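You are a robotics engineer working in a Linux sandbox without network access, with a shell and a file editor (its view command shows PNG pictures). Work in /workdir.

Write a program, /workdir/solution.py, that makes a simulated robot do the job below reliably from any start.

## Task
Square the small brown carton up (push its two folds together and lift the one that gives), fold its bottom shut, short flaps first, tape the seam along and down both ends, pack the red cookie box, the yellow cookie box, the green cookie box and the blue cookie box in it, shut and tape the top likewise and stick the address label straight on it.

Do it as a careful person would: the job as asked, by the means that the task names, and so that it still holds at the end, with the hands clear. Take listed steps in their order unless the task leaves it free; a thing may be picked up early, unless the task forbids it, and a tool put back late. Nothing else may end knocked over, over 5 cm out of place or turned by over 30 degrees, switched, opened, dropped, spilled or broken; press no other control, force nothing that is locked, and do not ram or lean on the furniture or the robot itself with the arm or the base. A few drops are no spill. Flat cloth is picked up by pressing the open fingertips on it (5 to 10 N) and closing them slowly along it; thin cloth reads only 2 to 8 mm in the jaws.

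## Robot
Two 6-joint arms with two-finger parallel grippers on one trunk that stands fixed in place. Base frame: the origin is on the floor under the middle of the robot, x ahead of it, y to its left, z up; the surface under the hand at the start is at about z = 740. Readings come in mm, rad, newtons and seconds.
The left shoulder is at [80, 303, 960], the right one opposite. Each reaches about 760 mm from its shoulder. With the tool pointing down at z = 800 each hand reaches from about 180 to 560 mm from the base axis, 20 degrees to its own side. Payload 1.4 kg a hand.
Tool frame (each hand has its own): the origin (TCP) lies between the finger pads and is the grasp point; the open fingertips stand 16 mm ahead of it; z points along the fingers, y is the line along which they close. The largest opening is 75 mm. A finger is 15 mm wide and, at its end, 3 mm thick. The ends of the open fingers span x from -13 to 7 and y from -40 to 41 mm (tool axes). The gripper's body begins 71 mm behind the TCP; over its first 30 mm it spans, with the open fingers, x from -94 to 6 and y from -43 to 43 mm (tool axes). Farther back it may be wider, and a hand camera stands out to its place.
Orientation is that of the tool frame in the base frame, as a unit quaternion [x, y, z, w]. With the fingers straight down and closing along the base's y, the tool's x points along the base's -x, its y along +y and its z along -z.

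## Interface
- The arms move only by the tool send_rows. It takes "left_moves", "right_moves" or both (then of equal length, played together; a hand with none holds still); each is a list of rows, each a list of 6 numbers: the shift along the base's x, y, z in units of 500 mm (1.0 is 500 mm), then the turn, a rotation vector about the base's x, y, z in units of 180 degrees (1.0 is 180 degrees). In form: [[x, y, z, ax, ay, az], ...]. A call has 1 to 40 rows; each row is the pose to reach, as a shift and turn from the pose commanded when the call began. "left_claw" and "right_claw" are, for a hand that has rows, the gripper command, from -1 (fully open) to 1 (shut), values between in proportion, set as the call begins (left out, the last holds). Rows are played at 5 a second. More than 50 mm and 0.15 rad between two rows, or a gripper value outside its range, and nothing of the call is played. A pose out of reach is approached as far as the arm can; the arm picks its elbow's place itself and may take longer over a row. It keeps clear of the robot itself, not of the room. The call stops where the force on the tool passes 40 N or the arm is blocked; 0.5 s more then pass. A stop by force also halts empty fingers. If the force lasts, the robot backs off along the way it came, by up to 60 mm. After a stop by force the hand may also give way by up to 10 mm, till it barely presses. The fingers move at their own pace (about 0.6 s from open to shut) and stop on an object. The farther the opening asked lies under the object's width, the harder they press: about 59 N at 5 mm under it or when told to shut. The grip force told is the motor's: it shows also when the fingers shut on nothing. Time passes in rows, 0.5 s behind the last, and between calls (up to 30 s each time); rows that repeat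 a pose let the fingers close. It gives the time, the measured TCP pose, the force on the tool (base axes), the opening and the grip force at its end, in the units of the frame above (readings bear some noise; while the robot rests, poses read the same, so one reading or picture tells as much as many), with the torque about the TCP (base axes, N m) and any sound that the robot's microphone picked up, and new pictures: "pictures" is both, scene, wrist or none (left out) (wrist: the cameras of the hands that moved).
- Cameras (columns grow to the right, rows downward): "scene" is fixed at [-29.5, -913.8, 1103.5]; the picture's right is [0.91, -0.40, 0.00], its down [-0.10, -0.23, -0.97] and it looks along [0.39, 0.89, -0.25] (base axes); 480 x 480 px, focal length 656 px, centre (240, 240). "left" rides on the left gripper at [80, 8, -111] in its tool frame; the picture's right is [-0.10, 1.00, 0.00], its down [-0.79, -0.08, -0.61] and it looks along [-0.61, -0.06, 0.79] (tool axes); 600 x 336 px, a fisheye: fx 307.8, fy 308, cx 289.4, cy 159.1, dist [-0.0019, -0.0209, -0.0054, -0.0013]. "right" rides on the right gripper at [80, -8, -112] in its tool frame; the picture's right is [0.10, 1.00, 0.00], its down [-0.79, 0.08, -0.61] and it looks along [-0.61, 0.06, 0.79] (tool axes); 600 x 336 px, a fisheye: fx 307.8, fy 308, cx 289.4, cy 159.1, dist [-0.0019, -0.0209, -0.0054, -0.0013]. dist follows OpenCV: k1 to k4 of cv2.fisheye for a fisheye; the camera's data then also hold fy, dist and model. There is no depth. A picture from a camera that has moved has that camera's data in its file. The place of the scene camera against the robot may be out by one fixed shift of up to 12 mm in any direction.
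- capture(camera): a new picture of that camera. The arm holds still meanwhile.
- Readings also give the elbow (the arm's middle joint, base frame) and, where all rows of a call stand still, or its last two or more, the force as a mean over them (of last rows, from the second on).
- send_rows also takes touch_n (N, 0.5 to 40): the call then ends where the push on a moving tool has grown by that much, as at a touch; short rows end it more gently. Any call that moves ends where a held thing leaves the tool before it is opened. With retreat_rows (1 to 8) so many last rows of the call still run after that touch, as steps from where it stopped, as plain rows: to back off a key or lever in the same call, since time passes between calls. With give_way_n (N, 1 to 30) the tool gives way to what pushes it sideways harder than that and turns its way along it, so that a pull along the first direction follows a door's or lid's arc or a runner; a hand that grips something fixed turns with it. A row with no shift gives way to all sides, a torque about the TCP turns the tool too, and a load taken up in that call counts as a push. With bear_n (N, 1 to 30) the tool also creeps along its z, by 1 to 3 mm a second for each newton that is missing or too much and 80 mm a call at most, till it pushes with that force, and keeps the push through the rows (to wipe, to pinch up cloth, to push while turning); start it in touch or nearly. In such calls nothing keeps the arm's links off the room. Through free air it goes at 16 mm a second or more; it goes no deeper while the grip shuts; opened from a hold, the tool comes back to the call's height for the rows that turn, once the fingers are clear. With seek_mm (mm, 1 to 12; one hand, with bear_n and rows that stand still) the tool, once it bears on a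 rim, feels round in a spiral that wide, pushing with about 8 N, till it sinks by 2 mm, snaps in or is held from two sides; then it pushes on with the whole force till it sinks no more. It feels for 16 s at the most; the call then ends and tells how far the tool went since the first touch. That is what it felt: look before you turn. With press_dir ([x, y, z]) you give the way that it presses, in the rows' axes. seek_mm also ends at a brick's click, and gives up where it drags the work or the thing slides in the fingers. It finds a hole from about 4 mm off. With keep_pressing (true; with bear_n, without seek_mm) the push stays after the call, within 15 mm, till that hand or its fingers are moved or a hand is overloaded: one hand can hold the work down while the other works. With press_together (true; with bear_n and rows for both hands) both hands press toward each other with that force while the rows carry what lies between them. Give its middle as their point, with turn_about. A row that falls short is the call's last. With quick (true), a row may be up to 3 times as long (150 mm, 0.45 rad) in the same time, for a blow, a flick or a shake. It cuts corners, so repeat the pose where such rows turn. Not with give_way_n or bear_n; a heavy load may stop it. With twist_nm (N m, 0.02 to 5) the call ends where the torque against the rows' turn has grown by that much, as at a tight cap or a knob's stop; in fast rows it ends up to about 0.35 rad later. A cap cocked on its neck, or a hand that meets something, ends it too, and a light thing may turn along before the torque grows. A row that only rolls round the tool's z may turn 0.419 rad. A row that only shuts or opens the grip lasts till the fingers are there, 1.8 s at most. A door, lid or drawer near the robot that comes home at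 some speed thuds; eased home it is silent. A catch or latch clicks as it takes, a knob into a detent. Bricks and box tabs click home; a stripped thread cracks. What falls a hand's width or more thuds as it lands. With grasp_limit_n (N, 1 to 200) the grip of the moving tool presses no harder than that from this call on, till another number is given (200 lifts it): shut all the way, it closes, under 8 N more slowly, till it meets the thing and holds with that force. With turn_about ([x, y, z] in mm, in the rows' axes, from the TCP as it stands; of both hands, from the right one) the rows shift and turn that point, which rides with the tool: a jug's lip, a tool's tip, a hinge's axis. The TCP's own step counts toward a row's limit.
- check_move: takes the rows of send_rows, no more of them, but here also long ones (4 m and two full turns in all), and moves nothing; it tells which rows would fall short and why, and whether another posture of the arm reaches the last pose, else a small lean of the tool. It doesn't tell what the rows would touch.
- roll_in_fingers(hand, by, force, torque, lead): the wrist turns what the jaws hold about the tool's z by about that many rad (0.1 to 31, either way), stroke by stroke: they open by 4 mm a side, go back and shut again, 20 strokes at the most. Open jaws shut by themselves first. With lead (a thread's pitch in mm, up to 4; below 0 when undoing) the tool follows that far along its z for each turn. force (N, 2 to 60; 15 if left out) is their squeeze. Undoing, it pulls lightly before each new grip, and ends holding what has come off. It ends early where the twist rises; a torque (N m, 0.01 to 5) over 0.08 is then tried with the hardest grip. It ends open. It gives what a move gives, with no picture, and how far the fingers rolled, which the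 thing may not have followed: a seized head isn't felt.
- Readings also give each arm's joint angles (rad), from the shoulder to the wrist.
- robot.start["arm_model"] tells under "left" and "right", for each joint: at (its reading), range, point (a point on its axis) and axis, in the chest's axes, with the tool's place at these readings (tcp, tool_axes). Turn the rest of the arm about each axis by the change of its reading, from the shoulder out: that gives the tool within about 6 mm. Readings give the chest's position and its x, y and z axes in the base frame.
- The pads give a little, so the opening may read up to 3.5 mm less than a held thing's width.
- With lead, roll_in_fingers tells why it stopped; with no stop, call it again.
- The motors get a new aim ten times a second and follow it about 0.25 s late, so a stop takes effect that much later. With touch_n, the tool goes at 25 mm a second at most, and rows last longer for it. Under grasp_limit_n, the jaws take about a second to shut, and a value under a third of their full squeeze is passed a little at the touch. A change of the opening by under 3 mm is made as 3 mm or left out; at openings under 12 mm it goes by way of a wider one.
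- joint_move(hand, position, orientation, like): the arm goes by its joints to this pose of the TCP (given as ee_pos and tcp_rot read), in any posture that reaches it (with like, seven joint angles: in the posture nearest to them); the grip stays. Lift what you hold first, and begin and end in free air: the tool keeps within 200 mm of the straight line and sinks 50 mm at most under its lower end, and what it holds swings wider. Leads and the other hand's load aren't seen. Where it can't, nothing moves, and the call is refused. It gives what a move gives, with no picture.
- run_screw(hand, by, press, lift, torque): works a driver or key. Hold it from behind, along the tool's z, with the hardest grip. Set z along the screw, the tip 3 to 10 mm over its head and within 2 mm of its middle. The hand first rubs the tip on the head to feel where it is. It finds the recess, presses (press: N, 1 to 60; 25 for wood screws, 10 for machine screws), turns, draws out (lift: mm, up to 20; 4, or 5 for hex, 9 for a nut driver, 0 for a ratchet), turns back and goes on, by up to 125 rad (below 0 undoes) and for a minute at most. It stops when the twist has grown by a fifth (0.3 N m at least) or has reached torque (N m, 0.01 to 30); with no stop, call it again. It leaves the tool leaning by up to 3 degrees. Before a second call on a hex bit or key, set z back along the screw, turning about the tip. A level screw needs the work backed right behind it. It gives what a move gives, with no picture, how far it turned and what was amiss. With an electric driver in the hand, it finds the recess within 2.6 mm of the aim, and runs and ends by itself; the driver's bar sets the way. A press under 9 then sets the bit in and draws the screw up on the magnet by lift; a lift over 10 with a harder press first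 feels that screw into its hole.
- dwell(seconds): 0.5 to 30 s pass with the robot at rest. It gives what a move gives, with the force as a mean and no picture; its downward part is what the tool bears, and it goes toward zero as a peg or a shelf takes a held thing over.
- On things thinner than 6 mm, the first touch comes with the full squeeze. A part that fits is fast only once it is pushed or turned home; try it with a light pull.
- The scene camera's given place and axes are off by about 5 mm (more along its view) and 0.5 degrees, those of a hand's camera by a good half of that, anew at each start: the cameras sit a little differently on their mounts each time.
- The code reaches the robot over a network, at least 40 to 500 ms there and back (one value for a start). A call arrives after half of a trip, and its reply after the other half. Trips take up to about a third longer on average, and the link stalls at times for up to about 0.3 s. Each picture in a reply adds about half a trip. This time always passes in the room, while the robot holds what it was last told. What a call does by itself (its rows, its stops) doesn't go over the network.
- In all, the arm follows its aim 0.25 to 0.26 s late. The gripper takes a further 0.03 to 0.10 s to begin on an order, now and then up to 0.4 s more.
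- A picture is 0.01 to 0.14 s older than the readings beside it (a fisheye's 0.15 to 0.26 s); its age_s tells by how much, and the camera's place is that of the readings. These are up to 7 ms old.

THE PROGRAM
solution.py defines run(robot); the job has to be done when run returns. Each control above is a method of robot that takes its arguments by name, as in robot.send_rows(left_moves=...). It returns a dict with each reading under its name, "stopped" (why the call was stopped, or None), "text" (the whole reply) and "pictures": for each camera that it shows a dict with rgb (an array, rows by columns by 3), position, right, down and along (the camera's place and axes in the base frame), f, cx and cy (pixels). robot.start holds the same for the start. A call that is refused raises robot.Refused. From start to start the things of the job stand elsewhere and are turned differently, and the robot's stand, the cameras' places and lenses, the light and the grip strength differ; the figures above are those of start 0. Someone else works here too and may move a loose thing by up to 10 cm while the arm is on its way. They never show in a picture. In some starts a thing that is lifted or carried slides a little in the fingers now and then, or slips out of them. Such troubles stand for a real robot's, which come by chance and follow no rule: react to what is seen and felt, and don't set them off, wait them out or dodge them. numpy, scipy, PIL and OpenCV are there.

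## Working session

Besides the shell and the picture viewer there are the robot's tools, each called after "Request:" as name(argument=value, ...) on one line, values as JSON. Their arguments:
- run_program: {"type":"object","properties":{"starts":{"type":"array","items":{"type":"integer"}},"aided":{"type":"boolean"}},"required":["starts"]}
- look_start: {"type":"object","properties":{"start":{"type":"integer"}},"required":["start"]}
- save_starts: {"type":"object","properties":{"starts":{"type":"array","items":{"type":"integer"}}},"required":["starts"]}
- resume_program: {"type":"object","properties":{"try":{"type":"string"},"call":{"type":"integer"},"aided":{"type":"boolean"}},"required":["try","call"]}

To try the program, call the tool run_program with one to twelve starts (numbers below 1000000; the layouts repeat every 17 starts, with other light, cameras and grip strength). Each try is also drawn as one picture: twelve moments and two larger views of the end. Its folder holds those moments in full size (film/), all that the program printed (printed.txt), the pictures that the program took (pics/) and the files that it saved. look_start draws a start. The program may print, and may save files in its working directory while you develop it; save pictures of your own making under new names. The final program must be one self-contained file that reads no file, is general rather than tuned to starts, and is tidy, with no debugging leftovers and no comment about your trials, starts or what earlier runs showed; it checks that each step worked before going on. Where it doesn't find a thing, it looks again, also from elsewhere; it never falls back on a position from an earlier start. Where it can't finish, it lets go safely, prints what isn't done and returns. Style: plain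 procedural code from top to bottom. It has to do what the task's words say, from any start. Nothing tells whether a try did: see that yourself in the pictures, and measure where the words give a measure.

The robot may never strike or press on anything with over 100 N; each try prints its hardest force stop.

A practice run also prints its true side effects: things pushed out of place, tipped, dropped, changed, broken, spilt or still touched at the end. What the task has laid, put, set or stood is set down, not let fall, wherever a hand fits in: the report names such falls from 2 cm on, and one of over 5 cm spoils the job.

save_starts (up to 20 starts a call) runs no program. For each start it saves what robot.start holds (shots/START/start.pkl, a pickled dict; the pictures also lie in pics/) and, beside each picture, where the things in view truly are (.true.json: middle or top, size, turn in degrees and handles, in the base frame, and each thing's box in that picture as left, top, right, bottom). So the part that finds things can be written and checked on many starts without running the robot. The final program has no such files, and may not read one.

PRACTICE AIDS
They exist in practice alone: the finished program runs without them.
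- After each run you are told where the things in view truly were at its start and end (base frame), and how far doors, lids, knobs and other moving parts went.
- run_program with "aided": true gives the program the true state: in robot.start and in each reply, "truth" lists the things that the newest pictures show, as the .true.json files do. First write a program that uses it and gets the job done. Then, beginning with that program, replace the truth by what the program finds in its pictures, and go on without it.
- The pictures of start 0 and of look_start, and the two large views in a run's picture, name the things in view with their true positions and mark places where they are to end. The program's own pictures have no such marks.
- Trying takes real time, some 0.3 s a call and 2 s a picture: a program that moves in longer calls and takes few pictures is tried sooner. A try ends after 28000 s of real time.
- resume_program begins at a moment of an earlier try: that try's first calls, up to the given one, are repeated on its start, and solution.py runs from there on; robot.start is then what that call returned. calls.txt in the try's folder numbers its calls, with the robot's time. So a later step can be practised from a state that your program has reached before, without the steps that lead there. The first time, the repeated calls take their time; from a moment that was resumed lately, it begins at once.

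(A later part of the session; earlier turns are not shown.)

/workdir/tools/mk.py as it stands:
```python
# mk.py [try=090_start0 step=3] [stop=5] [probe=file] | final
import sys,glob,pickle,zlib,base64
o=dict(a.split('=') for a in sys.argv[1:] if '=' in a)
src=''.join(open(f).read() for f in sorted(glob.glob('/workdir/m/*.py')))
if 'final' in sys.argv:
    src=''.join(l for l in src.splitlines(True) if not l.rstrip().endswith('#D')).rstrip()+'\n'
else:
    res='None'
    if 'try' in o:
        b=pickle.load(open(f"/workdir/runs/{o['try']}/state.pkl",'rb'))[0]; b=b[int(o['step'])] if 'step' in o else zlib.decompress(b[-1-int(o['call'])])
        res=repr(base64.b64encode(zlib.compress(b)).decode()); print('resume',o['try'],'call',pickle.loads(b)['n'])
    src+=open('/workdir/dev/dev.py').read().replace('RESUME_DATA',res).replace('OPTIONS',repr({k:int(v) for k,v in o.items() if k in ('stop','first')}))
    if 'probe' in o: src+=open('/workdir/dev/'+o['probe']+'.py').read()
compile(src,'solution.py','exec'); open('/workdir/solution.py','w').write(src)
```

Request:
run_program(starts=[118,119,120,122,123,124,125,126,127,128,129,135], aided=true)

```text
start 118: the program ran to its end; ended at 1267 s after 618 calls; force stops 0; side effects: none; picture: runs/148_start118/film.png
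truly, at the start (base frame, mm): red cookie box middle [495.0, 415.0, 759.0], turned -148.0 degrees; small brown carton inside top [418.0, 87.0, 818.0], turned -95.0 degrees; yellow cookie box middle [644.0, 333.0, 759.0], turned -137.0 degrees; green cookie box middle [387.0, 268.0, 759.0], turned 102.0 degrees; blue cookie box middle [680.0, -14.0, 759.0], turned 97.0 degrees; address label middle [550.0, -449.0, 815.0], turned -94.0 degrees; small brown carton back bottom flap middle [362.0, -59.0, 750.0], turned to 0.0 degrees (shut 90.0, open 0.0); small brown carton left bottom flap middle [380.0, 115.0, 748.0], turned to 0.0 degrees (shut 90.0, open 0.0); small brown carton right bottom flap middle [363.0, -84.0, 744.0], turned to -0.0 degrees (shut 90.0, open 0.0); small brown carton front bottom flap middle [375.0, 90.0, 741.0], turned to 0.0 degrees (shut 90.0, open 0.0); small brown carton left wall middle [464.0, 108.0, 748.0], turned to 2.0 degrees (shut 90.0, open 0.0); small brown carton back wall middle [449.0, -66.0, 750.0], turned to 178.0 degrees (shut 90.0, open 0.0); small brown carton right wall middle [447.0, -92.0, 744.0], turned to 2.0 degrees (shut 90.0, open 0.0); small brown carton left top flap middle [548.0, 101.0, 748.0], turned to 0.0 degrees (shut 90.0, open 0.0); small brown carton front top flap middle [550.0, 76.0, 741.0], turned to 0.0 degrees (shut 90.0, open 0.0); small brown carton back top flap middle [537.0, -74.0, 750.0], turned to 0.0 degrees (shut 90.0, open 0.0)
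truly, at the end (base frame, mm): small brown carton middle [482.0, -15.0, 791.0], turned -86.0 degrees; address label middle [375.0, -23.0, 843.0], turned 3.0 degrees; small brown carton right top flap middle [409.0, -87.0, 838.0], turned to 90.0 degrees (shut 90.0, open 0.0); small brown carton left top flap middle [403.0, 41.0, 838.0], turned to 90.0 degrees (shut 90.0, open 0.0); small brown carton back top flap middle [368.0, -28.0, 841.0], turned to 90.3 degrees (shut 90.0, open 0.0); small brown carton right wall middle [413.0, -124.0, 791.0], turned to 88.1 degrees (shut 90.0, open 0.0); small brown carton front top flap middle [444.0, -18.0, 841.0], turned to 89.9 degrees (shut 90.0, open 0.0); small brown carton left wall middle [399.0, 78.0, 791.0], turned to 88.1 degrees (shut 90.0, open 0.0)
truly, parts that move: small brown carton back bottom flap turns from 90 (shut) to 0 (open) degrees: 0 at the start, -9.4 to 90.2 on the way, 90 at the end; small brown carton left bottom flap turns from 90 (shut) to 0 (open) degrees: 0 at the start, -0.3 to 152.1 on the way, 89.7 at the end; small brown carton right bottom flap turns from 90 (shut) to 0 (open) degrees: -0 at the start, -0 to 150.8 on the way, 89.7 at the end; small brown carton front bottom flap turns from 90 (shut) to 0 (open) degrees: 0 at the start, 0 to 90.3 on the way, 90 at the end; small brown carton left wall turns from 90 (shut) to 0 (open) degrees: 2 at the start, 2 to 135 on the way, 88.1 at the end; small brown carton back wall turns from 90 (shut) to 0 (open) degrees: 178 at the start, 45 to 178 on the way, 91.9 at the end; small brown carton right wall turns from 90 (shut) to 0 (open) degrees: 2 at the start, 2 to 135 on the way, 88.1 at the end; small brown carton left top flap turns from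 90 (shut) to 0 (open) degrees: 0 at the start, -0.1 to 134.4 on the way, 90 at the end
OK to 16 # 618

start 119: the program ran to its end; ended at 1136 s after 545 calls; force stops 0; side effects: none; picture: runs/148_start119/film.png
truly, at the start (base frame, mm): small brown carton middle [350.0, 84.0, 741.0], turned -99.0 degrees; red cookie box middle [305.0, 311.0, 759.0], turned -77.0 degrees; small brown carton inside top [306.0, 91.0, 818.0], turned -99.0 degrees; yellow cookie box middle [413.0, 425.0, 759.0], turned -144.0 degrees; green cookie box middle [437.0, 292.0, 759.0], turned -54.0 degrees; blue cookie box middle [534.0, 454.0, 759.0], turned 179.0 degrees; address label middle [371.0, -434.0, 815.0], turned -90.0 degrees; label feeder middle [397.0, -434.0, 777.0], turned -90.0 degrees; red tape gun middle [444.0, -260.0, 769.0], turned 20.0 degrees; small brown carton left bottom flap middle [271.0, 122.0, 748.0], turned to 0.0 degrees (shut 90.0, open 0.0); small brown carton left wall middle [354.0, 108.0, 748.0], turned to 2.0 degrees (shut 90.0, open 0.0); small brown carton front bottom flap middle [263.0, 98.0, 741.0], turned to 0.0 degrees (shut 90.0, open 0.0); small brown carton left top flap middle [437.0, 95.0, 748.0], turned to 0.0 degrees (shut 90.0, open 0.0); small brown carton right wall middle [322.0, -89.0, 744.0], turned to 2.0 degrees (shut 90.0, open 0.0); small brown carton right top flap middle [405.0, -103.0, 744.0], turned to -0.0 degrees (shut 90.0, open 0.0); small brown carton front top flap middle [437.0, 70.0, 741.0], turned to 0.0 degrees (shut 90.0, open 0.0)
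truly, at the end (base frame, mm): small brown carton middle [483.0, -21.0, 791.0], turned -90.0 degrees; address label middle [376.0, -22.0, 843.0], turned 0.0 degrees; small brown carton right top flap middle [406.0, -88.0, 838.0], turned to 90.0 degrees (shut 90.0, open 0.0); small brown carton left top flap middle [407.0, 39.0, 838.0], turned to 90.0 degrees (shut 90.0, open 0.0); small brown carton back top flap middle [368.0, -27.0, 841.0], turned to 90.3 degrees (shut 90.0, open 0.0)
truly, parts that move: small brown carton left bottom flap turns from 90 (shut) to 0 (open) degrees: 0 at the start, -0.7 to 152 on the way, 89.7 at the end; small brown carton left wall turns from 90 (shut) to 0 (open) degrees: 2 at the start, 2 to 135 on the way, 88.1 at the end; small brown carton front bottom flap turns from 90 (shut) to 0 (open) degrees: 0 at the start, 0 to 90.3 on the way, 90 at the end; small brown carton left top flap turns from 90 (shut) to 0 (open) degrees: 0 at the start, -0.1 to 134.4 on the way, 90 at the end; small brown carton right wall turns from 90 (shut) to 0 (open) degrees: 2 at the start, 2 to 92.5 on the way, 88.1 at the end; small brown carton right top flap turns from 90 (shut) to 0 (open) degrees: -0 at the start, -0 to 134.4 on the way, 90 at the end; small brown carton front top flap turns from 90 (shut) to 0 (open) degrees: 0 at the start, -7.3 to 90.3 on the way, 90.2 at the end; small brown carton back wall turns from 90 (shut) to 0 (open) degrees: 178 at the start, 45 to 178 on the way, 91.9 at the end
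OK to 16 # 545

start 120: the program ran to its end; ended at 1146 s after 548 calls; force stops 0; side effects: none; picture: runs/148_start120/film.png
truly, at the start (base frame, mm): small brown carton middle [412.0, 87.0, 741.0], turned -90.0 degrees; red cookie box middle [355.0, 397.0, 759.0], turned 170.0 degrees; small brown carton inside top [368.0, 88.0, 818.0], turned -90.0 degrees; yellow cookie box middle [361.0, 302.0, 759.0], turned 106.0 degrees; green cookie box middle [568.0, 343.0, 759.0], turned 70.0 degrees; blue cookie box middle [588.0, 241.0, 759.0], turned -162.0 degrees; address label middle [493.0, -393.0, 815.0], turned -90.0 degrees; red tape gun middle [418.0, -269.0, 769.0], turned 10.0 degrees; small brown carton left bottom flap middle [328.0, 113.0, 748.0], turned to 0.0 degrees (shut 90.0, open 0.0); label feeder middle [519.0, -394.0, 777.0], turned -90.0 degrees; small brown carton left wall middle [412.0, 112.0, 748.0], turned to 2.0 degrees (shut 90.0, open 0.0); small brown carton front bottom flap middle [324.0, 88.0, 741.0], turned to 0.0 degrees (shut 90.0, open 0.0); small brown carton left top flap middle [497.0, 112.0, 748.0], turned to 0.0 degrees (shut 90.0, open 0.0); small brown carton front top flap middle [500.0, 87.0, 741.0], turned to 0.0 degrees (shut 90.0, open 0.0); small brown carton right bottom flap middle [326.0, -87.0, 744.0], turned to -0.0 degrees (shut 90.0, open 0.0); small brown carton right wall middle [411.0, -88.0, 744.0], turned to 2.0 degrees (shut 90.0, open 0.0)
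truly, at the end (base frame, mm): small brown carton middle [486.0, -19.0, 791.0], turned -89.0 degrees; address label middle [381.0, -23.0, 843.0], turned 1.0 degrees; small brown carton right top flap middle [410.0, -87.0, 838.0], turned to 90.0 degrees (shut 90.0, open 0.0); small brown carton left top flap middle [410.0, 40.0, 838.0], turned to 90.0 degrees (shut 90.0, open 0.0); small brown carton back top flap middle [371.0, -27.0, 841.0], turned to 90.3 degrees (shut 90.0, open 0.0); small brown carton right wall middle [412.0, -125.0, 791.0], turned to 88.1 degrees (shut 90.0, open 0.0); small brown carton left wall middle [407.0, 78.0, 791.0], turned to 88.1 degrees (shut 90.0, open 0.0); small brown carton front top flap middle [448.0, -20.0, 841.0], turned to 89.9 degrees (shut 90.0, open 0.0); red tape gun middle [408.0, -269.0, 769.0], turned 10.0 degrees
truly, parts that move: small brown carton left bottom flap turns from 90 (shut) to 0 (open) degrees: 0 at the start, 0 to 151.7 on the way, 89.7 at the end; small brown carton left wall turns from 90 (shut) to 0 (open) degrees: 2 at the start, 2 to 135 on the way, 88.1 at the end; small brown carton front bottom flap turns from 90 (shut) to 0 (open) degrees: 0 at the start, 0 to 90.3 on the way, 90 at the end; small brown carton left top flap turns from 90 (shut) to 0 (open) degrees: 0 at the start, 0 to 134.4 on the way, 90 at the end; small brown carton front top flap turns from 90 (shut) to 0 (open) degrees: 0 at the start, -6 to 89.9 on the way, 89.9 at the end; small brown carton right bottom flap turns from 90 (shut) to 0 (open) degrees: -0 at the start, -0 to 150.9 on the way, 89.7 at the end; small brown carton right wall turns from 90 (shut) to 0 (open) degrees: 2 at the start, 2 to 92.4 on the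 way, 88.1 at the end; small brown carton back bottom flap turns from 90 (shut) to 0 (open) degrees: 0 at the start, -8.2 to 90.3 on the way, 90 at the end
OK to 16 # 548

start 122: the program ran to its end; ended at 1066 s after 549 calls; force stops 0; side effects: none; picture: runs/148_start122/film.png
truly, at the start (base frame, mm): small brown carton middle [326.0, 75.0, 741.0], turned -86.0 degrees; red cookie box middle [322.0, 368.0, 759.0], turned -81.0 degrees; small brown carton inside top [281.0, 72.0, 818.0], turned -86.0 degrees; yellow cookie box middle [338.0, 258.0, 759.0], turned -169.0 degrees; green cookie box middle [434.0, 375.0, 759.0], turned -43.0 degrees; blue cookie box middle [499.0, 221.0, 759.0], turned -153.0 degrees; address label middle [442.0, -398.0, 815.0], turned -86.0 degrees; small brown carton back bottom flap middle [248.0, -80.0, 750.0], turned to 0.0 degrees (shut 90.0, open 0.0); small brown carton back wall middle [336.0, -74.0, 750.0], turned to 178.0 degrees (shut 90.0, open 0.0); small brown carton right bottom flap middle [253.0, -105.0, 744.0], turned to -0.0 degrees (shut 90.0, open 0.0); small brown carton right wall middle [337.0, -100.0, 744.0], turned to 2.0 degrees (shut 90.0, open 0.0); small brown carton front bottom flap middle [238.0, 69.0, 741.0], turned to 0.0 degrees (shut 90.0, open 0.0); small brown carton left bottom flap middle [240.0, 95.0, 748.0], turned to 0.0 degrees (shut 90.0, open 0.0); small brown carton left wall middle [324.0, 100.0, 748.0], turned to 2.0 degrees (shut 90.0, open 0.0); small brown carton back top flap middle [423.0, -69.0, 750.0], turned to 0.0 degrees (shut 90.0, open 0.0); small brown carton front top flap middle [414.0, 81.0, 741.0], turned to 0.0 degrees (shut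 90.0, open 0.0)
truly, at the end (base frame, mm): small brown carton middle [484.0, -15.0, 791.0], turned -86.0 degrees; address label middle [377.0, -23.0, 843.0], turned 3.0 degrees; small brown carton right top flap middle [411.0, -86.0, 838.0], turned to 90.0 degrees (shut 90.0, open 0.0); small brown carton back top flap middle [370.0, -27.0, 841.0], turned to 90.3 degrees (shut 90.0, open 0.0); red tape gun middle [359.0, -279.0, 769.0], turned 17.0 degrees; small brown carton right wall middle [415.0, -124.0, 791.0], turned to 88.0 degrees (shut 90.0, open 0.0); small brown carton left top flap middle [405.0, 41.0, 838.0], turned to 90.0 degrees (shut 90.0, open 0.0); small brown carton front top flap middle [446.0, -17.0, 841.0], turned to 89.9 degrees (shut 90.0, open 0.0)
truly, parts that move: small brown carton back bottom flap turns from 90 (shut) to 0 (open) degrees: 0 at the start, -7.8 to 90 on the way, 90 at the end; small brown carton back wall turns from 90 (shut) to 0 (open) degrees: 178 at the start, 45 to 178 on the way, 92 at the end; small brown carton right bottom flap turns from 90 (shut) to 0 (open) degrees: -0 at the start, -0 to 151.1 on the way, 89.7 at the end; small brown carton right wall turns from 90 (shut) to 0 (open) degrees: 2 at the start, 2 to 135 on the way, 88 at the end; small brown carton front bottom flap turns from 90 (shut) to 0 (open) degrees: 0 at the start, 0 to 90.3 on the way, 90 at the end; small brown carton left bottom flap turns from 90 (shut) to 0 (open) degrees: 0 at the start, -0.5 to 152 on the way, 89.7 at the end; small brown carton left wall turns from 90 (shut) to 0 (open) degrees: 2 at the start, 2 to 135 on the way, 88 at the end; small brown carton back top flap turns from 90 (shut) to 0 (open) degrees: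 0 at the start, 0 to 90.3 on the way, 90.3 at the end
OK to 16 # 549

start 123: the program ran to its end; ended at 1213 s after 573 calls; force stops 1, the hardest at 40 N; side effects: none; picture: runs/148_start123/film.png
truly, at the start (base frame, mm): red cookie box middle [437.0, 376.0, 759.0], turned -102.0 degrees; small brown carton inside top [412.0, 39.0, 818.0], turned -101.0 degrees; yellow cookie box middle [543.0, 223.0, 759.0], turned 1.0 degrees; green cookie box middle [688.0, 219.0, 759.0], turned 95.0 degrees; blue cookie box middle [632.0, -95.0, 759.0], turned -161.0 degrees; address label middle [447.0, -472.0, 815.0], turned -91.0 degrees; small brown carton back bottom flap middle [340.0, -100.0, 750.0], turned to 0.0 degrees (shut 90.0, open 0.0); small brown carton right bottom flap middle [339.0, -125.0, 744.0], turned to -0.0 degrees (shut 90.0, open 0.0); small brown carton back wall middle [427.0, -117.0, 750.0], turned to 178.0 degrees (shut 90.0, open 0.0); small brown carton right wall middle [422.0, -142.0, 744.0], turned to 2.0 degrees (shut 90.0, open 0.0); small brown carton left bottom flap middle [378.0, 71.0, 748.0], turned to 0.0 degrees (shut 90.0, open 0.0); small brown carton front bottom flap middle [370.0, 47.0, 741.0], turned to 0.0 degrees (shut 90.0, open 0.0); small brown carton left wall middle [461.0, 55.0, 748.0], turned to 2.0 degrees (shut 90.0, open 0.0); small brown carton back top flap middle [513.0, -134.0, 750.0], turned to 0.0 degrees (shut 90.0, open 0.0); red tape gun middle [425.0, -311.0, 769.0], turned 6.0 degrees; small brown carton left top flap middle [544.0, 38.0, 748.0], turned to 0.0 degrees (shut 90.0, open 0.0)
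truly, at the end (base frame, mm): small brown carton middle [487.0, -19.0, 791.0], turned -88.0 degrees; address label middle [381.0, -24.0, 843.0], turned 1.0 degrees; small brown carton right top flap middle [411.0, -88.0, 838.0], turned to 90.0 degrees (shut 90.0, open 0.0); small brown carton left top flap middle [409.0, 39.0, 838.0], turned to 90.0 degrees (shut 90.0, open 0.0); small brown carton back top flap middle [372.0, -28.0, 841.0], turned to 90.3 degrees (shut 90.0, open 0.0); small brown carton right wall middle [413.0, -126.0, 791.0], turned to 88.0 degrees (shut 90.0, open 0.0); small brown carton front top flap middle [449.0, -20.0, 841.0], turned to 90.0 degrees (shut 90.0, open 0.0); small brown carton left wall middle [407.0, 77.0, 791.0], turned to 88.0 degrees (shut 90.0, open 0.0); red tape gun middle [414.0, -312.0, 769.0], turned 7.0 degrees
truly, parts that move: small brown carton back bottom flap turns from 90 (shut) to 0 (open) degrees: 0 at the start, -7.8 to 90 on the way, 90 at the end; small brown carton right bottom flap turns from 90 (shut) to 0 (open) degrees: -0 at the start, -0 to 151.1 on the way, 89.7 at the end; small brown carton back wall turns from 90 (shut) to 0 (open) degrees: 178 at the start, 45 to 178 on the way, 92 at the end; small brown carton right wall turns from 90 (shut) to 0 (open) degrees: 2 at the start, 2 to 135 on the way, 88 at the end; small brown carton left bottom flap turns from 90 (shut) to 0 (open) degrees: 0 at the start, -0.2 to 152.4 on the way, 89.7 at the end; small brown carton front bottom flap turns from 90 (shut) to 0 (open) degrees: 0 at the start, 0 to 90.3 on the way, 90 at the end; small brown carton left wall turns from 90 (shut) to 0 (open) degrees: 2 at the start, 2 to 135 on the way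, 88 at the end; small brown carton back top flap turns from 90 (shut) to 0 (open) degrees: 0 at the start, -0.2 to 90.3 on the way, 90.3 at the end
OK to 16 # 573

start 124: the program ran to its end; ended at 1126 s after 559 calls; force stops 0; side effects: none; picture: runs/148_start124/film.png
truly, at the start (base frame, mm): small brown carton middle [377.0, 119.0, 741.0], turned -64.0 degrees; red cookie box middle [331.0, 358.0, 759.0], turned 132.0 degrees; small brown carton inside top [337.0, 100.0, 818.0], turned -64.0 degrees; yellow cookie box middle [512.0, 396.0, 759.0], turned -14.0 degrees; green cookie box middle [354.0, 485.0, 759.0], turned 62.0 degrees; blue cookie box middle [575.0, 224.0, 759.0], turned 159.0 degrees; address label middle [606.0, -375.0, 815.0], turned -100.0 degrees; small brown carton front bottom flap middle [297.0, 81.0, 741.0], turned to 0.0 degrees (shut 90.0, open 0.0); small brown carton back bottom flap middle [362.0, -54.0, 750.0], turned to 0.0 degrees (shut 90.0, open 0.0); small brown carton left bottom flap middle [290.0, 105.0, 748.0], turned to 0.0 degrees (shut 90.0, open 0.0); small brown carton right bottom flap middle [376.0, -76.0, 744.0], turned to -0.0 degrees (shut 90.0, open 0.0); small brown carton left wall middle [366.0, 141.0, 748.0], turned to 2.0 degrees (shut 90.0, open 0.0); small brown carton back wall middle [442.0, -16.0, 750.0], turned to 178.0 degrees (shut 90.0, open 0.0); small brown carton left top flap middle [442.0, 178.0, 748.0], turned to 0.0 degrees (shut 90.0, open 0.0); small brown carton front top flap middle [456.0, 157.0, 741.0], turned to 0.0 degrees (shut 90.0, open 0.0); small brown carton back top flap middle [521.0, 22.0, 750.0], turned to 0.0 degrees (shut 90.0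, open 0.0)
truly, at the end (base frame, mm): small brown carton middle [485.0, -19.0, 791.0], turned -88.0 degrees; small brown carton inside top [409.0, -22.0, 747.0], turned -88.0 degrees; address label middle [377.0, -23.0, 843.0], turned 2.0 degrees; small brown carton right top flap middle [410.0, -88.0, 838.0], turned to 90.0 degrees (shut 90.0, open 0.0); small brown carton left top flap middle [408.0, 40.0, 838.0], turned to 90.0 degrees (shut 90.0, open 0.0); small brown carton back top flap middle [370.0, -28.0, 841.0], turned to 90.3 degrees (shut 90.0, open 0.0); small brown carton right wall middle [412.0, -125.0, 791.0], turned to 88.1 degrees (shut 90.0, open 0.0); red tape gun middle [370.0, -276.0, 769.0], turned 12.0 degrees; small brown carton front top flap middle [447.0, -20.0, 841.0], turned to 89.9 degrees (shut 90.0, open 0.0); small brown carton left wall middle [405.0, 78.0, 791.0], turned to 88.1 degrees (shut 90.0, open 0.0)
truly, parts that move: small brown carton front bottom flap turns from 90 (shut) to 0 (open) degrees: 0 at the start, 0 to 90.3 on the way, 90 at the end; small brown carton back bottom flap turns from 90 (shut) to 0 (open) degrees: 0 at the start, -7.3 to 90 on the way, 90 at the end; small brown carton left bottom flap turns from 90 (shut) to 0 (open) degrees: 0 at the start, 0 to 152.2 on the way, 89.7 at the end; small brown carton right bottom flap turns from 90 (shut) to 0 (open) degrees: -0 at the start, -0.1 to 151.1 on the way, 89.7 at the end; small brown carton left wall turns from 90 (shut) to 0 (open) degrees: 2 at the start, 2 to 135 on the way, 88.1 at the end; small brown carton back wall turns from 90 (shut) to 0 (open) degrees: 178 at the start, 45 to 178 on the way, 91.9 at the end; small brown carton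 left top flap turns from 90 (shut) to 0 (open) degrees: 0 at the start, 0 to 134.4 on the way, 90 at the end; small brown carton front top flap turns from 90 (shut) to 0 (open) degrees: 0 at the start, -5.9 to 89.9 on the way, 89.9 at the end
OK to 16 # 559

start 125: the program ran to its end; ended at 1360 s after 569 calls; force stops 0; side effects: none; picture: runs/148_start125/film.png
truly, at the start (base frame, mm): red cookie box middle [251.0, 297.0, 759.0], turned -131.0 degrees; small brown carton inside top [389.0, 144.0, 818.0], turned -87.0 degrees; yellow cookie box middle [368.0, 337.0, 759.0], turned -101.0 degrees; green cookie box middle [305.0, 485.0, 759.0], turned 66.0 degrees; blue cookie box middle [510.0, 350.0, 759.0], turned -75.0 degrees; address label middle [523.0, -371.0, 815.0], turned -87.0 degrees; small brown carton back bottom flap middle [353.0, -8.0, 750.0], turned to 0.0 degrees (shut 90.0, open 0.0); small brown carton back wall middle [441.0, -4.0, 750.0], turned to 178.0 degrees (shut 90.0, open 0.0); small brown carton right wall middle [442.0, -29.0, 744.0], turned to 2.0 degrees (shut 90.0, open 0.0); small brown carton front bottom flap middle [346.0, 141.0, 741.0], turned to 0.0 degrees (shut 90.0, open 0.0); small brown carton left bottom flap middle [348.0, 167.0, 748.0], turned to 0.0 degrees (shut 90.0, open 0.0); red tape gun middle [401.0, -223.0, 769.0], turned 18.0 degrees; small brown carton left wall middle [432.0, 171.0, 748.0], turned to 2.0 degrees (shut 90.0, open 0.0); small brown carton back top flap middle [529.0, 0.0, 750.0], turned to 0.0 degrees (shut 90.0, open 0.0); small brown carton front top flap middle [521.0, 150.0, 741.0], turned to 0.0 degrees (shut 90.0, open 0.0); small brown carton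 left top flap middle [517.0, 175.0, 748.0], turned to 0.0 degrees (shut 90.0, open 0.0)
truly, at the end (base frame, mm): small brown carton middle [486.0, -16.0, 791.0], turned -87.0 degrees; small brown carton inside top [410.0, -20.0, 747.0], turned -87.0 degrees; address label middle [381.0, -21.0, 843.0], turned 3.0 degrees; small brown carton right top flap middle [412.0, -86.0, 838.0], turned to 90.0 degrees (shut 90.0, open 0.0); small brown carton back top flap middle [372.0, -27.0, 841.0], turned to 90.3 degrees (shut 90.0, open 0.0); small brown carton right wall middle [415.0, -124.0, 791.0], turned to 88.0 degrees (shut 90.0, open 0.0); small brown carton left top flap middle [408.0, 41.0, 838.0], turned to 90.0 degrees (shut 90.0, open 0.0); red tape gun middle [396.0, -225.0, 769.0], turned 19.0 degrees; small brown carton front top flap middle [448.0, -18.0, 841.0], turned to 89.8 degrees (shut 90.0, open 0.0)
truly, parts that move: small brown carton back bottom flap turns from 90 (shut) to 0 (open) degrees: 0 at the start, -7.2 to 90.2 on the way, 90 at the end; small brown carton back wall turns from 90 (shut) to 0 (open) degrees: 178 at the start, 45 to 178 on the way, 92 at the end; small brown carton right wall turns from 90 (shut) to 0 (open) degrees: 2 at the start, 2 to 135 on the way, 88 at the end; small brown carton front bottom flap turns from 90 (shut) to 0 (open) degrees: 0 at the start, 0 to 90.3 on the way, 90 at the end; small brown carton left bottom flap turns from 90 (shut) to 0 (open) degrees: 0 at the start, -0.1 to 151.8 on the way, 89.7 at the end; small brown carton left wall turns from 90 (shut) to 0 (open) degrees: 2 at the start, 2 to 135 on the way, 88 at the end; small brown carton back top flap turns from 90 (shut) to 0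 (open) degrees: 0 at the start, -0.3 to 90.3 on the way, 90.3 at the end; small brown carton front top flap turns from 90 (shut) to 0 (open) degrees: 0 at the start, -5.9 to 89.8 on the way, 89.8 at the end
OK to 16 # 569

start 126: the program ran to its end; ended at 1116 s after 537 calls; force stops 0; side effects: none; picture: runs/148_start126/film.png
truly, at the start (base frame, mm): small brown carton middle [285.0, 96.0, 741.0], turned -95.0 degrees; red cookie box middle [230.0, 405.0, 759.0], turned -48.0 degrees; small brown carton inside top [241.0, 100.0, 818.0], turned -95.0 degrees; yellow cookie box middle [247.0, 292.0, 759.0], turned -172.0 degrees; green cookie box middle [467.0, 403.0, 759.0], turned 163.0 degrees; blue cookie box middle [483.0, 228.0, 759.0], turned 124.0 degrees; address label middle [501.0, -419.0, 815.0], turned -78.0 degrees; small brown carton back wall middle [272.0, -53.0, 750.0], turned to 178.0 degrees (shut 90.0, open 0.0); small brown carton back bottom flap middle [184.0, -46.0, 750.0], turned to 0.0 degrees (shut 90.0, open 0.0); small brown carton back top flap middle [359.0, -61.0, 750.0], turned to 0.0 degrees (shut 90.0, open 0.0); small brown carton left wall middle [287.0, 121.0, 748.0], turned to 2.0 degrees (shut 90.0, open 0.0); small brown carton front bottom flap middle [197.0, 104.0, 741.0], turned to 0.0 degrees (shut 90.0, open 0.0); small brown carton front top flap middle [373.0, 88.0, 741.0], turned to 0.0 degrees (shut 90.0, open 0.0); small brown carton left bottom flap middle [203.0, 128.0, 748.0], turned to 0.0 degrees (shut 90.0, open 0.0); small brown carton left top flap middle [371.0, 114.0, 748.0], turned to 0.0 degrees (shut 90.0, open 0.0); red tape gun middle [357.0, -254.0, 769.0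], turned 12.0 degrees
truly, at the end (base frame, mm): small brown carton middle [481.0, -18.0, 791.0], turned -87.0 degrees; address label middle [374.0, -19.0, 843.0], turned 3.0 degrees; small brown carton right top flap middle [407.0, -88.0, 838.0], turned to 90.0 degrees (shut 90.0, open 0.0); small brown carton left top flap middle [403.0, 39.0, 838.0], turned to 90.0 degrees (shut 90.0, open 0.0); small brown carton back top flap middle [367.0, -29.0, 841.0], turned to 90.3 degrees (shut 90.0, open 0.0); small brown carton right wall middle [410.0, -126.0, 791.0], turned to 88.1 degrees (shut 90.0, open 0.0); red tape gun middle [351.0, -253.0, 769.0], turned 14.0 degrees; small brown carton front top flap middle [443.0, -20.0, 841.0], turned to 89.8 degrees (shut 90.0, open 0.0); small brown carton left wall middle [400.0, 77.0, 791.0], turned to 88.1 degrees (shut 90.0, open 0.0)
truly, parts that move: small brown carton back wall turns from 90 (shut) to 0 (open) degrees: 178 at the start, 45 to 178 on the way, 91.9 at the end; small brown carton back bottom flap turns from 90 (shut) to 0 (open) degrees: 0 at the start, -8 to 90.1 on the way, 90 at the end; small brown carton back top flap turns from 90 (shut) to 0 (open) degrees: 0 at the start, 0 to 90.3 on the way, 90.3 at the end; small brown carton left wall turns from 90 (shut) to 0 (open) degrees: 2 at the start, 2 to 135 on the way, 88.1 at the end; small brown carton front bottom flap turns from 90 (shut) to 0 (open) degrees: 0 at the start, 0 to 90.3 on the way, 90 at the end; small brown carton front top flap turns from 90 (shut) to 0 (open) degrees: 0 at the start, -5.9 to 89.9 on the way, 89.8 at the end; small brown carton left bottom flap turns from 90 (shut) to 0 (open) degrees: 0 at the start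, -0.3 to 151.6 on the way, 89.7 at the end; small brown carton left top flap turns from 90 (shut) to 0 (open) degrees: 0 at the start, -0.3 to 134.4 on the way, 90 at the end
OK to 16 # 537

start 127: the program ran to its end; ended at 1359 s after 590 calls; force stops 0; side effects: none; picture: runs/148_start127/film.png
truly, at the start (base frame, mm): small brown carton middle [401.0, 24.0, 741.0], turned 96.0 degrees; red cookie box middle [408.0, 445.0, 759.0], turned 2.0 degrees; small brown carton inside top [445.0, 28.0, 818.0], turned 96.0 degrees; yellow cookie box middle [539.0, 376.0, 759.0], turned 101.0 degrees; green cookie box middle [653.0, 314.0, 759.0], turned -131.0 degrees; blue cookie box middle [600.0, 201.0, 759.0], turned -85.0 degrees; address label middle [549.0, -397.0, 815.0], turned -99.0 degrees; small brown carton left top flap middle [319.0, -10.0, 748.0], turned to 0.0 degrees (shut 90.0, open 0.0); small brown carton back wall middle [385.0, 173.0, 750.0], turned to 178.0 degrees (shut 90.0, open 0.0); small brown carton front top flap middle [313.0, 14.0, 741.0], turned to 0.0 degrees (shut 90.0, open 0.0); small brown carton right top flap middle [298.0, 189.0, 744.0], turned to -0.0 degrees (shut 90.0, open 0.0); small brown carton back top flap middle [297.0, 163.0, 750.0], turned to 0.0 degrees (shut 90.0, open 0.0); small brown carton back bottom flap middle [472.0, 182.0, 750.0], turned to 0.0 degrees (shut 90.0, open 0.0); small brown carton left wall middle [403.0, -1.0, 748.0], turned to 2.0 degrees (shut 90.0, open 0.0); small brown carton left bottom flap middle [487.0, 7.0, 748.0], turned to 0.0 degrees (shut 90.0, open 0.0); small brown carton front bottom flap middle [488.0, 33.0, 741.0], turned to 0.0 degrees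 (shut 90.0, open 0.0)
truly, at the end (base frame, mm): small brown carton middle [487.0, -8.0, 791.0], turned -86.0 degrees; address label middle [380.0, -14.0, 843.0], turned 4.0 degrees; small brown carton right top flap middle [414.0, -79.0, 838.0], turned to 90.0 degrees (shut 90.0, open 0.0); small brown carton back top flap middle [373.0, -20.0, 841.0], turned to 90.3 degrees (shut 90.0, open 0.0); small brown carton left top flap middle [408.0, 48.0, 838.0], turned to 90.0 degrees (shut 90.0, open 0.0); small brown carton right wall middle [418.0, -117.0, 791.0], turned to 88.1 degrees (shut 90.0, open 0.0); small brown carton front top flap middle [449.0, -10.0, 841.0], turned to 90.0 degrees (shut 90.0, open 0.0); red tape gun middle [449.0, -264.0, 769.0], turned 9.0 degrees
truly, parts that move: small brown carton left top flap turns from 90 (shut) to 0 (open) degrees: 0 at the start, -1.5 to 134.5 on the way, 90 at the end; small brown carton back wall turns from 90 (shut) to 0 (open) degrees: 178 at the start, 45 to 178 on the way, 91.9 at the end; small brown carton front top flap turns from 90 (shut) to 0 (open) degrees: 0 at the start, -6.1 to 90.2 on the way, 90 at the end; small brown carton right top flap turns from 90 (shut) to 0 (open) degrees: -0 at the start, -1.3 to 134.3 on the way, 90 at the end; small brown carton back top flap turns from 90 (shut) to 0 (open) degrees: 0 at the start, -1.1 to 90.3 on the way, 90.3 at the end; small brown carton back bottom flap turns from 90 (shut) to 0 (open) degrees: 0 at the start, -7.4 to 90.3 on the way, 90 at the end; small brown carton left wall turns from 90 (shut) to 0 (open) degrees: 2 at the start, 2 to 135 on the way, 88.1 at the end; small brown carton left bottom flap turns from 90 (shut) to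 0 (open) degrees: 0 at the start, 0 to 151.7 on the way, 89.7 at the end
OK to 16 # 590

start 128: the program ran to its end; ended at 1381 s after 562 calls; force stops 1, the hardest at 40 N; side effects: none; picture: runs/148_start128/film.png
truly, at the start (base frame, mm): small brown carton middle [252.0, 149.0, 741.0], turned -69.0 degrees; red cookie box middle [446.0, 135.0, 759.0], turned -79.0 degrees; small brown carton inside top [210.0, 133.0, 818.0], turned -69.0 degrees; yellow cookie box middle [372.0, 458.0, 759.0], turned 85.0 degrees; green cookie box middle [231.0, 376.0, 759.0], turned 103.0 degrees; blue cookie box middle [443.0, 349.0, 759.0], turned -116.0 degrees; address label middle [517.0, -407.0, 815.0], turned -87.0 degrees; small brown carton left top flap middle [322.0, 202.0, 748.0], turned to 0.0 degrees (shut 90.0, open 0.0); red tape gun middle [422.0, -230.0, 769.0], turned 8.0 degrees; small brown carton front top flap middle [334.0, 180.0, 741.0], turned to 0.0 degrees (shut 90.0, open 0.0); small brown carton left wall middle [243.0, 172.0, 748.0], turned to 2.0 degrees (shut 90.0, open 0.0); label feeder middle [543.0, -406.0, 777.0], turned -87.0 degrees; small brown carton left bottom flap middle [164.0, 143.0, 748.0], turned to 0.0 degrees (shut 90.0, open 0.0); small brown carton front bottom flap middle [170.0, 118.0, 741.0], turned to 0.0 degrees (shut 90.0, open 0.0); small brown carton back top flap middle [387.0, 39.0, 750.0], turned to 0.0 degrees (shut 90.0, open 0.0); small brown carton right bottom flap middle [234.0, -45.0, 744.0], turned to -0.0 degrees (shut 90.0, open 0.0)
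truly, at the end (base frame, mm): small brown carton middle [486.0, -18.0, 791.0], turned -87.0 degrees; address label middle [378.0, -16.0, 843.0], turned 4.0 degrees; small brown carton left top flap middle [407.0, 39.0, 838.0], turned to 90.0 degrees (shut 90.0, open 0.0); small brown carton right top flap middle [412.0, -88.0, 838.0], turned to 90.0 degrees (shut 90.0, open 0.0); small brown carton back top flap middle [371.0, -30.0, 841.0], turned to 90.3 degrees (shut 90.0, open 0.0); small brown carton left wall middle [403.0, 77.0, 791.0], turned to 88.0 degrees (shut 90.0, open 0.0)
truly, parts that move: small brown carton left top flap turns from 90 (shut) to 0 (open) degrees: 0 at the start, -0.6 to 134.4 on the way, 90 at the end; small brown carton front top flap turns from 90 (shut) to 0 (open) degrees: 0 at the start, -5.7 to 89.9 on the way, 89.8 at the end; small brown carton left wall turns from 90 (shut) to 0 (open) degrees: 2 at the start, 2 to 135 on the way, 88 at the end; small brown carton left bottom flap turns from 90 (shut) to 0 (open) degrees: 0 at the start, 0 to 152.1 on the way, 89.7 at the end; small brown carton front bottom flap turns from 90 (shut) to 0 (open) degrees: 0 at the start, 0 to 90.3 on the way, 90 at the end; small brown carton back top flap turns from 90 (shut) to 0 (open) degrees: 0 at the start, -0.5 to 90.3 on the way, 90.3 at the end; small brown carton right bottom flap turns from 90 (shut) to 0 (open) degrees: -0 at the start, -0 to 151.1 on the way, 89.7 at the end; small brown carton right wall turns from 90 (shut) to 0 (open) degrees: 2 at the start, 2 to 92.4 on the way, 88 at the end
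OK to 16 # 562

start 129: the program ran to its end; ended at 1117 s after 536 calls; force stops 0; side effects: none; picture: runs/148_start129/film.png
truly, at the start (base frame, mm): small brown carton middle [260.0, 85.0, 741.0], turned -86.0 degrees; red cookie box middle [291.0, 331.0, 759.0], turned -126.0 degrees; small brown carton inside top [216.0, 81.0, 818.0], turned -86.0 degrees; yellow cookie box middle [413.0, 270.0, 759.0], turned 12.0 degrees; green cookie box middle [478.0, 423.0, 759.0], turned 8.0 degrees; blue cookie box middle [320.0, 503.0, 759.0], turned -155.0 degrees; address label middle [465.0, -407.0, 815.0], turned -97.0 degrees; small brown carton back wall middle [271.0, -65.0, 750.0], turned to 178.0 degrees (shut 90.0, open 0.0); small brown carton left wall middle [259.0, 110.0, 748.0], turned to 2.0 degrees (shut 90.0, open 0.0); small brown carton back top flap middle [359.0, -59.0, 750.0], turned to 0.0 degrees (shut 90.0, open 0.0); small brown carton back bottom flap middle [183.0, -71.0, 750.0], turned to 0.0 degrees (shut 90.0, open 0.0); small brown carton front top flap middle [348.0, 91.0, 741.0], turned to 0.0 degrees (shut 90.0, open 0.0); small brown carton left top flap middle [343.0, 116.0, 748.0], turned to 0.0 degrees (shut 90.0, open 0.0); small brown carton front bottom flap middle [173.0, 78.0, 741.0], turned to 0.0 degrees (shut 90.0, open 0.0); small brown carton left bottom flap middle [174.0, 104.0, 748.0], turned to 0.0 degrees (shut 90.0, open 0.0); red tape gun middle [339.0, -252.0, 769.0], turned 4.0 degrees
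truly, at the end (base frame, mm): small brown carton middle [485.0, -15.0, 791.0], turned -86.0 degrees; address label middle [379.0, -25.0, 843.0], turned 4.0 degrees; small brown carton right top flap middle [413.0, -86.0, 838.0], turned to 90.0 degrees (shut 90.0, open 0.0); small brown carton left top flap middle [405.0, 41.0, 838.0], turned to 90.0 degrees (shut 90.0, open 0.0); small brown carton back top flap middle [371.0, -28.0, 841.0], turned to 90.3 degrees (shut 90.0, open 0.0); red tape gun middle [345.0, -242.0, 769.0], turned 5.0 degrees; small brown carton right wall middle [417.0, -124.0, 791.0], turned to 88.1 degrees (shut 90.0, open 0.0); small brown carton left wall middle [401.0, 78.0, 791.0], turned to 88.1 degrees (shut 90.0, open 0.0); small brown carton front top flap middle [447.0, -18.0, 841.0], turned to 90.0 degrees (shut 90.0, open 0.0)
truly, parts that move: small brown carton back wall turns from 90 (shut) to 0 (open) degrees: 178 at the start, 45 to 178 on the way, 91.9 at the end; small brown carton left wall turns from 90 (shut) to 0 (open) degrees: 2 at the start, 2 to 135 on the way, 88.1 at the end; small brown carton back top flap turns from 90 (shut) to 0 (open) degrees: 0 at the start, -0.4 to 90.3 on the way, 90.3 at the end; small brown carton back bottom flap turns from 90 (shut) to 0 (open) degrees: 0 at the start, -7.8 to 90.3 on the way, 90 at the end; small brown carton front top flap turns from 90 (shut) to 0 (open) degrees: 0 at the start, -5.7 to 90 on the way, 90 at the end; small brown carton left top flap turns from 90 (shut) to 0 (open) degrees: 0 at the start, 0 to 134.4 on the way, 90 at the end; small brown carton front bottom flap turns from 90 (shut) to 0 (open) degrees: 0 at the start, 0 to 90.3 on the way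, 90 at the end; small brown carton left bottom flap turns from 90 (shut) to 0 (open) degrees: 0 at the start, 0 to 151.6 on the way, 89.7 at the end
OK to 16 # 536

start 135: the program ran to its end; ended at 1303 s after 627 calls; force stops 0; side effects: none; picture: runs/148_start135/film.png
truly, at the start (base frame, mm): small brown carton middle [462.0, 83.0, 741.0], turned -95.0 degrees; red cookie box middle [495.0, 415.0, 759.0], turned -148.0 degrees; small brown carton inside top [418.0, 87.0, 818.0], turned -95.0 degrees; yellow cookie box middle [644.0, 333.0, 759.0], turned -137.0 degrees; green cookie box middle [387.0, 268.0, 759.0], turned 102.0 degrees; blue cookie box middle [680.0, -14.0, 759.0], turned 97.0 degrees; address label middle [550.0, -449.0, 815.0], turned -94.0 degrees; small brown carton back bottom flap middle [362.0, -59.0, 750.0], turned to 0.0 degrees (shut 90.0, open 0.0); small brown carton back wall middle [449.0, -66.0, 750.0], turned to 178.0 degrees (shut 90.0, open 0.0); small brown carton left bottom flap middle [380.0, 115.0, 748.0], turned to 0.0 degrees (shut 90.0, open 0.0); small brown carton front bottom flap middle [375.0, 90.0, 741.0], turned to 0.0 degrees (shut 90.0, open 0.0); small brown carton left wall middle [464.0, 108.0, 748.0], turned to 2.0 degrees (shut 90.0, open 0.0); small brown carton back top flap middle [537.0, -74.0, 750.0], turned to 0.0 degrees (shut 90.0, open 0.0); small brown carton left top flap middle [548.0, 101.0, 748.0], turned to 0.0 degrees (shut 90.0, open 0.0); small brown carton front top flap middle [550.0, 75.0, 741.0], turned to 0.0 degrees (shut 90.0, open 0.0); red tape gun middle [483.0, -320.0, 769.0], turned 6.0 degrees
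truly, at the end (base frame, mm): small brown carton middle [486.0, -21.0, 791.0], turned -89.0 degrees; address label middle [378.0, -23.0, 843.0], turned 1.0 degrees; small brown carton right top flap middle [409.0, -88.0, 838.0], turned to 90.0 degrees (shut 90.0, open 0.0); small brown carton left top flap middle [410.0, 39.0, 838.0], turned to 90.0 degrees (shut 90.0, open 0.0); small brown carton back top flap middle [371.0, -28.0, 841.0], turned to 90.3 degrees (shut 90.0, open 0.0); small brown carton right wall middle [411.0, -126.0, 791.0], turned to 88.0 degrees (shut 90.0, open 0.0); small brown carton left wall middle [408.0, 77.0, 791.0], turned to 88.0 degrees (shut 90.0, open 0.0); small brown carton front top flap middle [448.0, -22.0, 841.0], turned to 90.2 degrees (shut 90.0, open 0.0)
truly, parts that move: small brown carton back bottom flap turns from 90 (shut) to 0 (open) degrees: 0 at the start, -8 to 90.3 on the way, 90 at the end; small brown carton back wall turns from 90 (shut) to 0 (open) degrees: 178 at the start, 45 to 178 on the way, 92 at the end; small brown carton left bottom flap turns from 90 (shut) to 0 (open) degrees: 0 at the start, -0.1 to 152 on the way, 89.7 at the end; small brown carton front bottom flap turns from 90 (shut) to 0 (open) degrees: 0 at the start, 0 to 90.3 on the way, 90 at the end; small brown carton left wall turns from 90 (shut) to 0 (open) degrees: 2 at the start, 2 to 135 on the way, 88 at the end; small brown carton back top flap turns from 90 (shut) to 0 (open) degrees: 0 at the start, -0.2 to 90.3 on the way, 90.3 at the end; small brown carton left top flap turns from 90 (shut) to 0 (open) degrees: 0 at the start, 0 to 134.4 on the way, 90 at the end; small brown carton front top flap turns from 90 (shut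) to 0 (open) degrees: 0 at the start, -6.4 to 90.3 on the way, 90.2 at the end
OK to 16 # 627
```

```bash
cd /workdir; grep -c ok /tmp/sim148.txt; grep -v "| $" /tmp/sim148.txt | cut -c1-200; for t in runs/148_*; do echo == $t; grep -E "plans|lost|stop|short|lag|REACH|NO WAY|blocked|held thing" $t/log.txt | cut -c1-170; done; python3 tools/mk.py final; cp solution.py src/final_148.py; cp -r m src/m_148
```

```text
95
0.10 ok n366 23s | turn_over r gun=-2; turn_over r gun=-4; peel_label r trunk=-9; peel_label r trunk=0
0.13 ok n370 24s | peel_label* r wall=-40; peel_label r wall=-38; peel_label r wall=-28; lay_label* r wall=-12
1.10 ok n375 17s | roll r J3=-5; roll r J3=0
1.11 ok n365 18s | travel_both* r gun=0; turn_over r gun=0
1.12 ok n376 18s | turn_over r gun=-2; turn_over r gun=-3
1.13 ok n357 20s | turn_over r gun=1
1.14 ok n366 17s | travel_both* r gun=0; turn_over r gun=0
3.11 ok n375 19s | leave_flap r J6=-1
3.15 ok n367 18s | travel_both* r gun=0; turn_over r gun=0
4.10 ok n376 21s | peel_label r gun=-2
4.11 ok n374 19s | travel_both* r gun=0; turn_over r gun=0
4.12 ok n443 21s | peel_label r gun=-2
4.13 ok n379 16s | roll r J3=0
4.15 ok n386 18s | peel_label r gun=1
5.10 ok n365 91s | travel_both* r gun=0; turn_over r gun=0
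5.11 ok n364 83s | roll_tape l J4=-2; travel_both* r gun=0; turn_over r gun=0
5.13 FAIL 6 a pose lies out of the right arm's reach ['roll_tape', 'end_tape'] n142 39s | roll_tape l J4=-1; REACH right [432.2 218. 1046.8] [68.9 77.1 21.6 -23.4 161.3 -66.4]
6.10 ok n367 17s | turn_over r label=-5; make_way* r label=0
6.11 ok n367 16s | travel_both* r gun=0; turn_over r gun=0
6.12 ok n367 15s | roll r J3=-4
6.13 ok n375 17s | leave_flap r J6=0
6.15 ok n385 16s | turn_over r gun=0
7.12 ok n365 17s | turn_over r gun=1
7.13 ok n382 23s | turn_over r gun=-2; turn_over r gun=-3
7.14 ok n375 18s | peel_label* r wall=-18; peel_label r wall=-15; peel_label r wall=-2
8.10 ok n395 55s | travel_both* r gun=0; turn_over r gun=0; peel_label r gun=0
8.13 ok n387 46s | travel_both* r gun=0; turn_over r gun=0
8.15 ok n393 45s | travel_both* r gun=1; turn_over r gun=0
9.11 ok n367 41s | travel_both* r gun=0; turn_over r gun=0
9.13 ok n367 34s | travel_both* r gun=0; turn_over r gun=0; turn_over r gun=1; peel_label r gun=-2
9.15 ok n367 31s | turn_over r gun=1
10.11 ok n358 38s | turn_over r gun=-2; turn_over r gun=-3
10.12 ok n375 36s | turn_over r gun=-2; turn_over r gun=-3
10.14 ok n357 35s | leave_gun r label=-2; grasp_gun r label=0
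11.11 ok n367 33s | turn_over r gun=0
11.12 ok n382 34s | roll_tape l J4=-4; make_way* l J4=0
12.10 ok n350 32s | travel_both* r gun=0; turn_over r gun=0
12.11 ok n357 28s | travel_both* r gun=0; turn_over r gun=0
12.12 ok n357 25s | travel_both* r gun=0; turn_over r gun=0
12.13 ok n374 32s | travel_both* r gun=0; turn_over r gun=0; hold_flap* r J4=-2; leave_flap r J6=-2; look_from* r J6=-1
12.14 ok n357 28s | travel_both* r gun=0; turn_over r gun=0
12.15 ok n356 32s | travel_both* r gun=0; turn_over r gun=0
15.10 ok n372 44s | travel_both* r gun=0; turn_over r gun=0
15.11 ok n373 43s | travel_both* r gun=0; turn_over r gun=0
15.12 ok n373 36s | travel_both* r gun=0; turn_over r gun=0
15.13 ok n365 36s | travel_both* r gun=0; turn_over r gun=0
15.14 ok n373 44s | travel_both* r gun=1; turn_over r gun=0
15.15 ok n380 37s | roll_tape l J4=0; travel_both* r gun=0; turn_over r gun=0
16.11 ok n424 39s | travel_both* r gun=0; turn_over r gun=0
16.12 ok n386 37s | travel_both* r gun=0; turn_over r gun=0
16.13 ok n395 36s | travel_both* r gun=0
16.14 ok n382 36s | turn_over r gun=-4; turn_over r gun=-6
16.15 ok n388 32s | travel_both* r gun=1; turn_over r gun=-4; turn_over r gun=-6
== runs/148_start118
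#303 plans [(13, 0), (11, 0), (10, -2), (9, 0), (8, 2)]
#544 plans [(10, 0), (7, 0), (5, 0), (5, 0), (4, 2)]
== runs/148_start119
#23 lag left [5.7 -6.2 1.3]
#114 ! stopped in row 5 (right hand): the held thing left the tool; the commanded pose is now the measured one
#242 plans [(11, 2), (9, 2), (7, 2), (6, 4), (5, 2)]
#471 plans [(11, 2), (7, 4), (6, 4), (5, 2), (4, 4)]
== runs/148_start120
#23 lag left [3.8 -7.1 -2.8]
#125 ! stopped in row 6 (right hand): the held thing left the tool; the commanded pose is now the measured one
#253 plans [(13, 2), (10, 2), (9, 2), (8, 2), (7, 2)]
#474 plans [(10, 2), (8, 2), (7, 2), (5, 2), (4, 2)]
== runs/148_start122
#125 ! stopped in row 6 (right hand): the held thing left the tool; the commanded pose is now the measured one
#253 plans [(10, 0), (8, 0), (7, -2), (6, -2), (6, 0)]
#475 plans [(9, 0), (4, -2), (3, 0), (3, -2), (2, -4)]
== runs/148_start123
#130 ! stopped in row 8 (right hand): the held thing left the tool; the commanded pose is now the measured one
#258 plans [(17, 0), (14, 0), (12, -2), (11, 0), (10, 0)]
#499 plans [(13, 0), (11, 0), (9, 0), (8, 2), (7, 2)]
#536 ! stopped in row 2 (right hand): the force on the tool passed its limit at 40 N (the readings are from after the stop); the commanded pose is now the measured one
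== runs/148_start124
#21 lag left [16.4 -5.6 -1.8]
#23 lag left [8.6 -15.6 -6.1]
#114 ! stopped in row 7 (right hand): the held thing left the tool; the commanded pose is now the measured one
#242 plans [(10, 0), (8, 0), (6, 0), (5, 0), (4, 0)]
#330 ! stopped in row 3 (left hand): the held thing left the tool; the commanded pose is now the measured one
#485 plans [(6, 0), (4, 0), (3, 0), (3, 0), (2, 0)]
== runs/148_start125
#133 ! stopped in row 6 (right hand): the held thing left the tool; the commanded pose is now the measured one
#263 plans [(11, 0), (8, 0), (7, 0), (6, -2), (5, 0)]
#495 plans [(6, 0), (5, 0), (4, -2), (3, 0), (2, -2)]
== runs/148_start126
#23 lag left [1.9 -3. -8.4]
#114 ! stopped in row 4 (right hand): the held thing left the tool; the commanded pose is now the measured one
#242 plans [(13, 0), (11, 0), (10, 0), (9, 0), (9, -4)]
#463 plans [(12, 0), (9, -2), (8, 2), (7, 0), (7, -2)]
== runs/148_start127
#8 lag right [8.7 1.8 -0.3]
#10 lag right [1.7 7. -6.6]
#138 ! stopped in row 4 (right hand): the held thing left the tool; the commanded pose is now the measured one
#228 ! stopped in row 6 (right hand): the held thing left the tool; the commanded pose is now the measured one
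#228 gun lost [451. -280. 769.] y76.0 t0
#284 plans [(9, 0), (5, 0), (4, -2), (3, 0), (2, -4)]
#308 lag left [-2. 7.7 -1.4]
#342 lag left [-4.3 7. -7.1]
#344 lag left [-3.7 8.5 -4. ]
#346 lag left [-3.1 8.3 -3.9]
#356 lag left [-2.9 8.8 -3.9]
#366 lag left [-2.6 7.1 -4.7]
#376 lag left [-3.1 7.5 -4.3]
#386 lag left [-4.4 6.6 -3.5]
#396 lag left [-5.5 7.7 -5.4]
#398 lag left [-2.5 7.8 -4.4]
#516 plans [(3, 0), (2, 0), (0, 0), (0, 0), (-1, 0)]
#536 lag left [-3.3 8.7 -4.1]
#538 lag left [-2. 8.7 -4.6]
#556 lag left [-2.5 8.4 -4.5]
#558 lag left [-3. 7.6 -5.8]
#562 lag left [-4.3 7.9 -3.9]
== runs/148_start128
#10 lag right [5.8 5.8 -2.2]
#125 ! stopped in row 5 (right hand): the held thing left the tool; the commanded pose is now the measured one
#249 plans [(12, 2), (9, 2), (7, 2), (7, 4), (6, 4)]
#487 plans [(11, 0), (9, 0), (8, 0), (7, 0), (7, -2)]
#553 ! stopped in row 6 (right hand): the force on the tool passed its limit at 40 N (the readings are from after the stop); the commanded pose is now the measured one
== runs/148_start129
#241 plans [(14, 0), (10, 0), (8, 0), (7, 2), (6, 0)]
#462 plans [(7, 0), (5, -2), (4, 0), (3, -2), (3, 0)]
== runs/148_start135
#93 lag left [3.9 0.6 7.4]
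#181 ! stopped in row 6 (right hand): the held thing left the tool; the commanded pose is now the measured one
#310 plans [(10, 0), (7, 0), (5, 0), (4, 0), (3, 0)]
#507 ! stopped in row 6 (right hand): the held thing left the tool; the commanded pose is now the measured one
#507 gun lost [417. -371. 769.] y55.0 t0
#553 plans [(8, 2), (5, 2), (3, 2), (2, 2), (1, 2)]
#573 lag left [-3.7 4.8 -5.8]
#575 lag left [-3.7 4.7 -6.5]
#595 lag left [-2.5 6.2 -8.3]
#599 lag left [-4. 6.2 -4.4]
```

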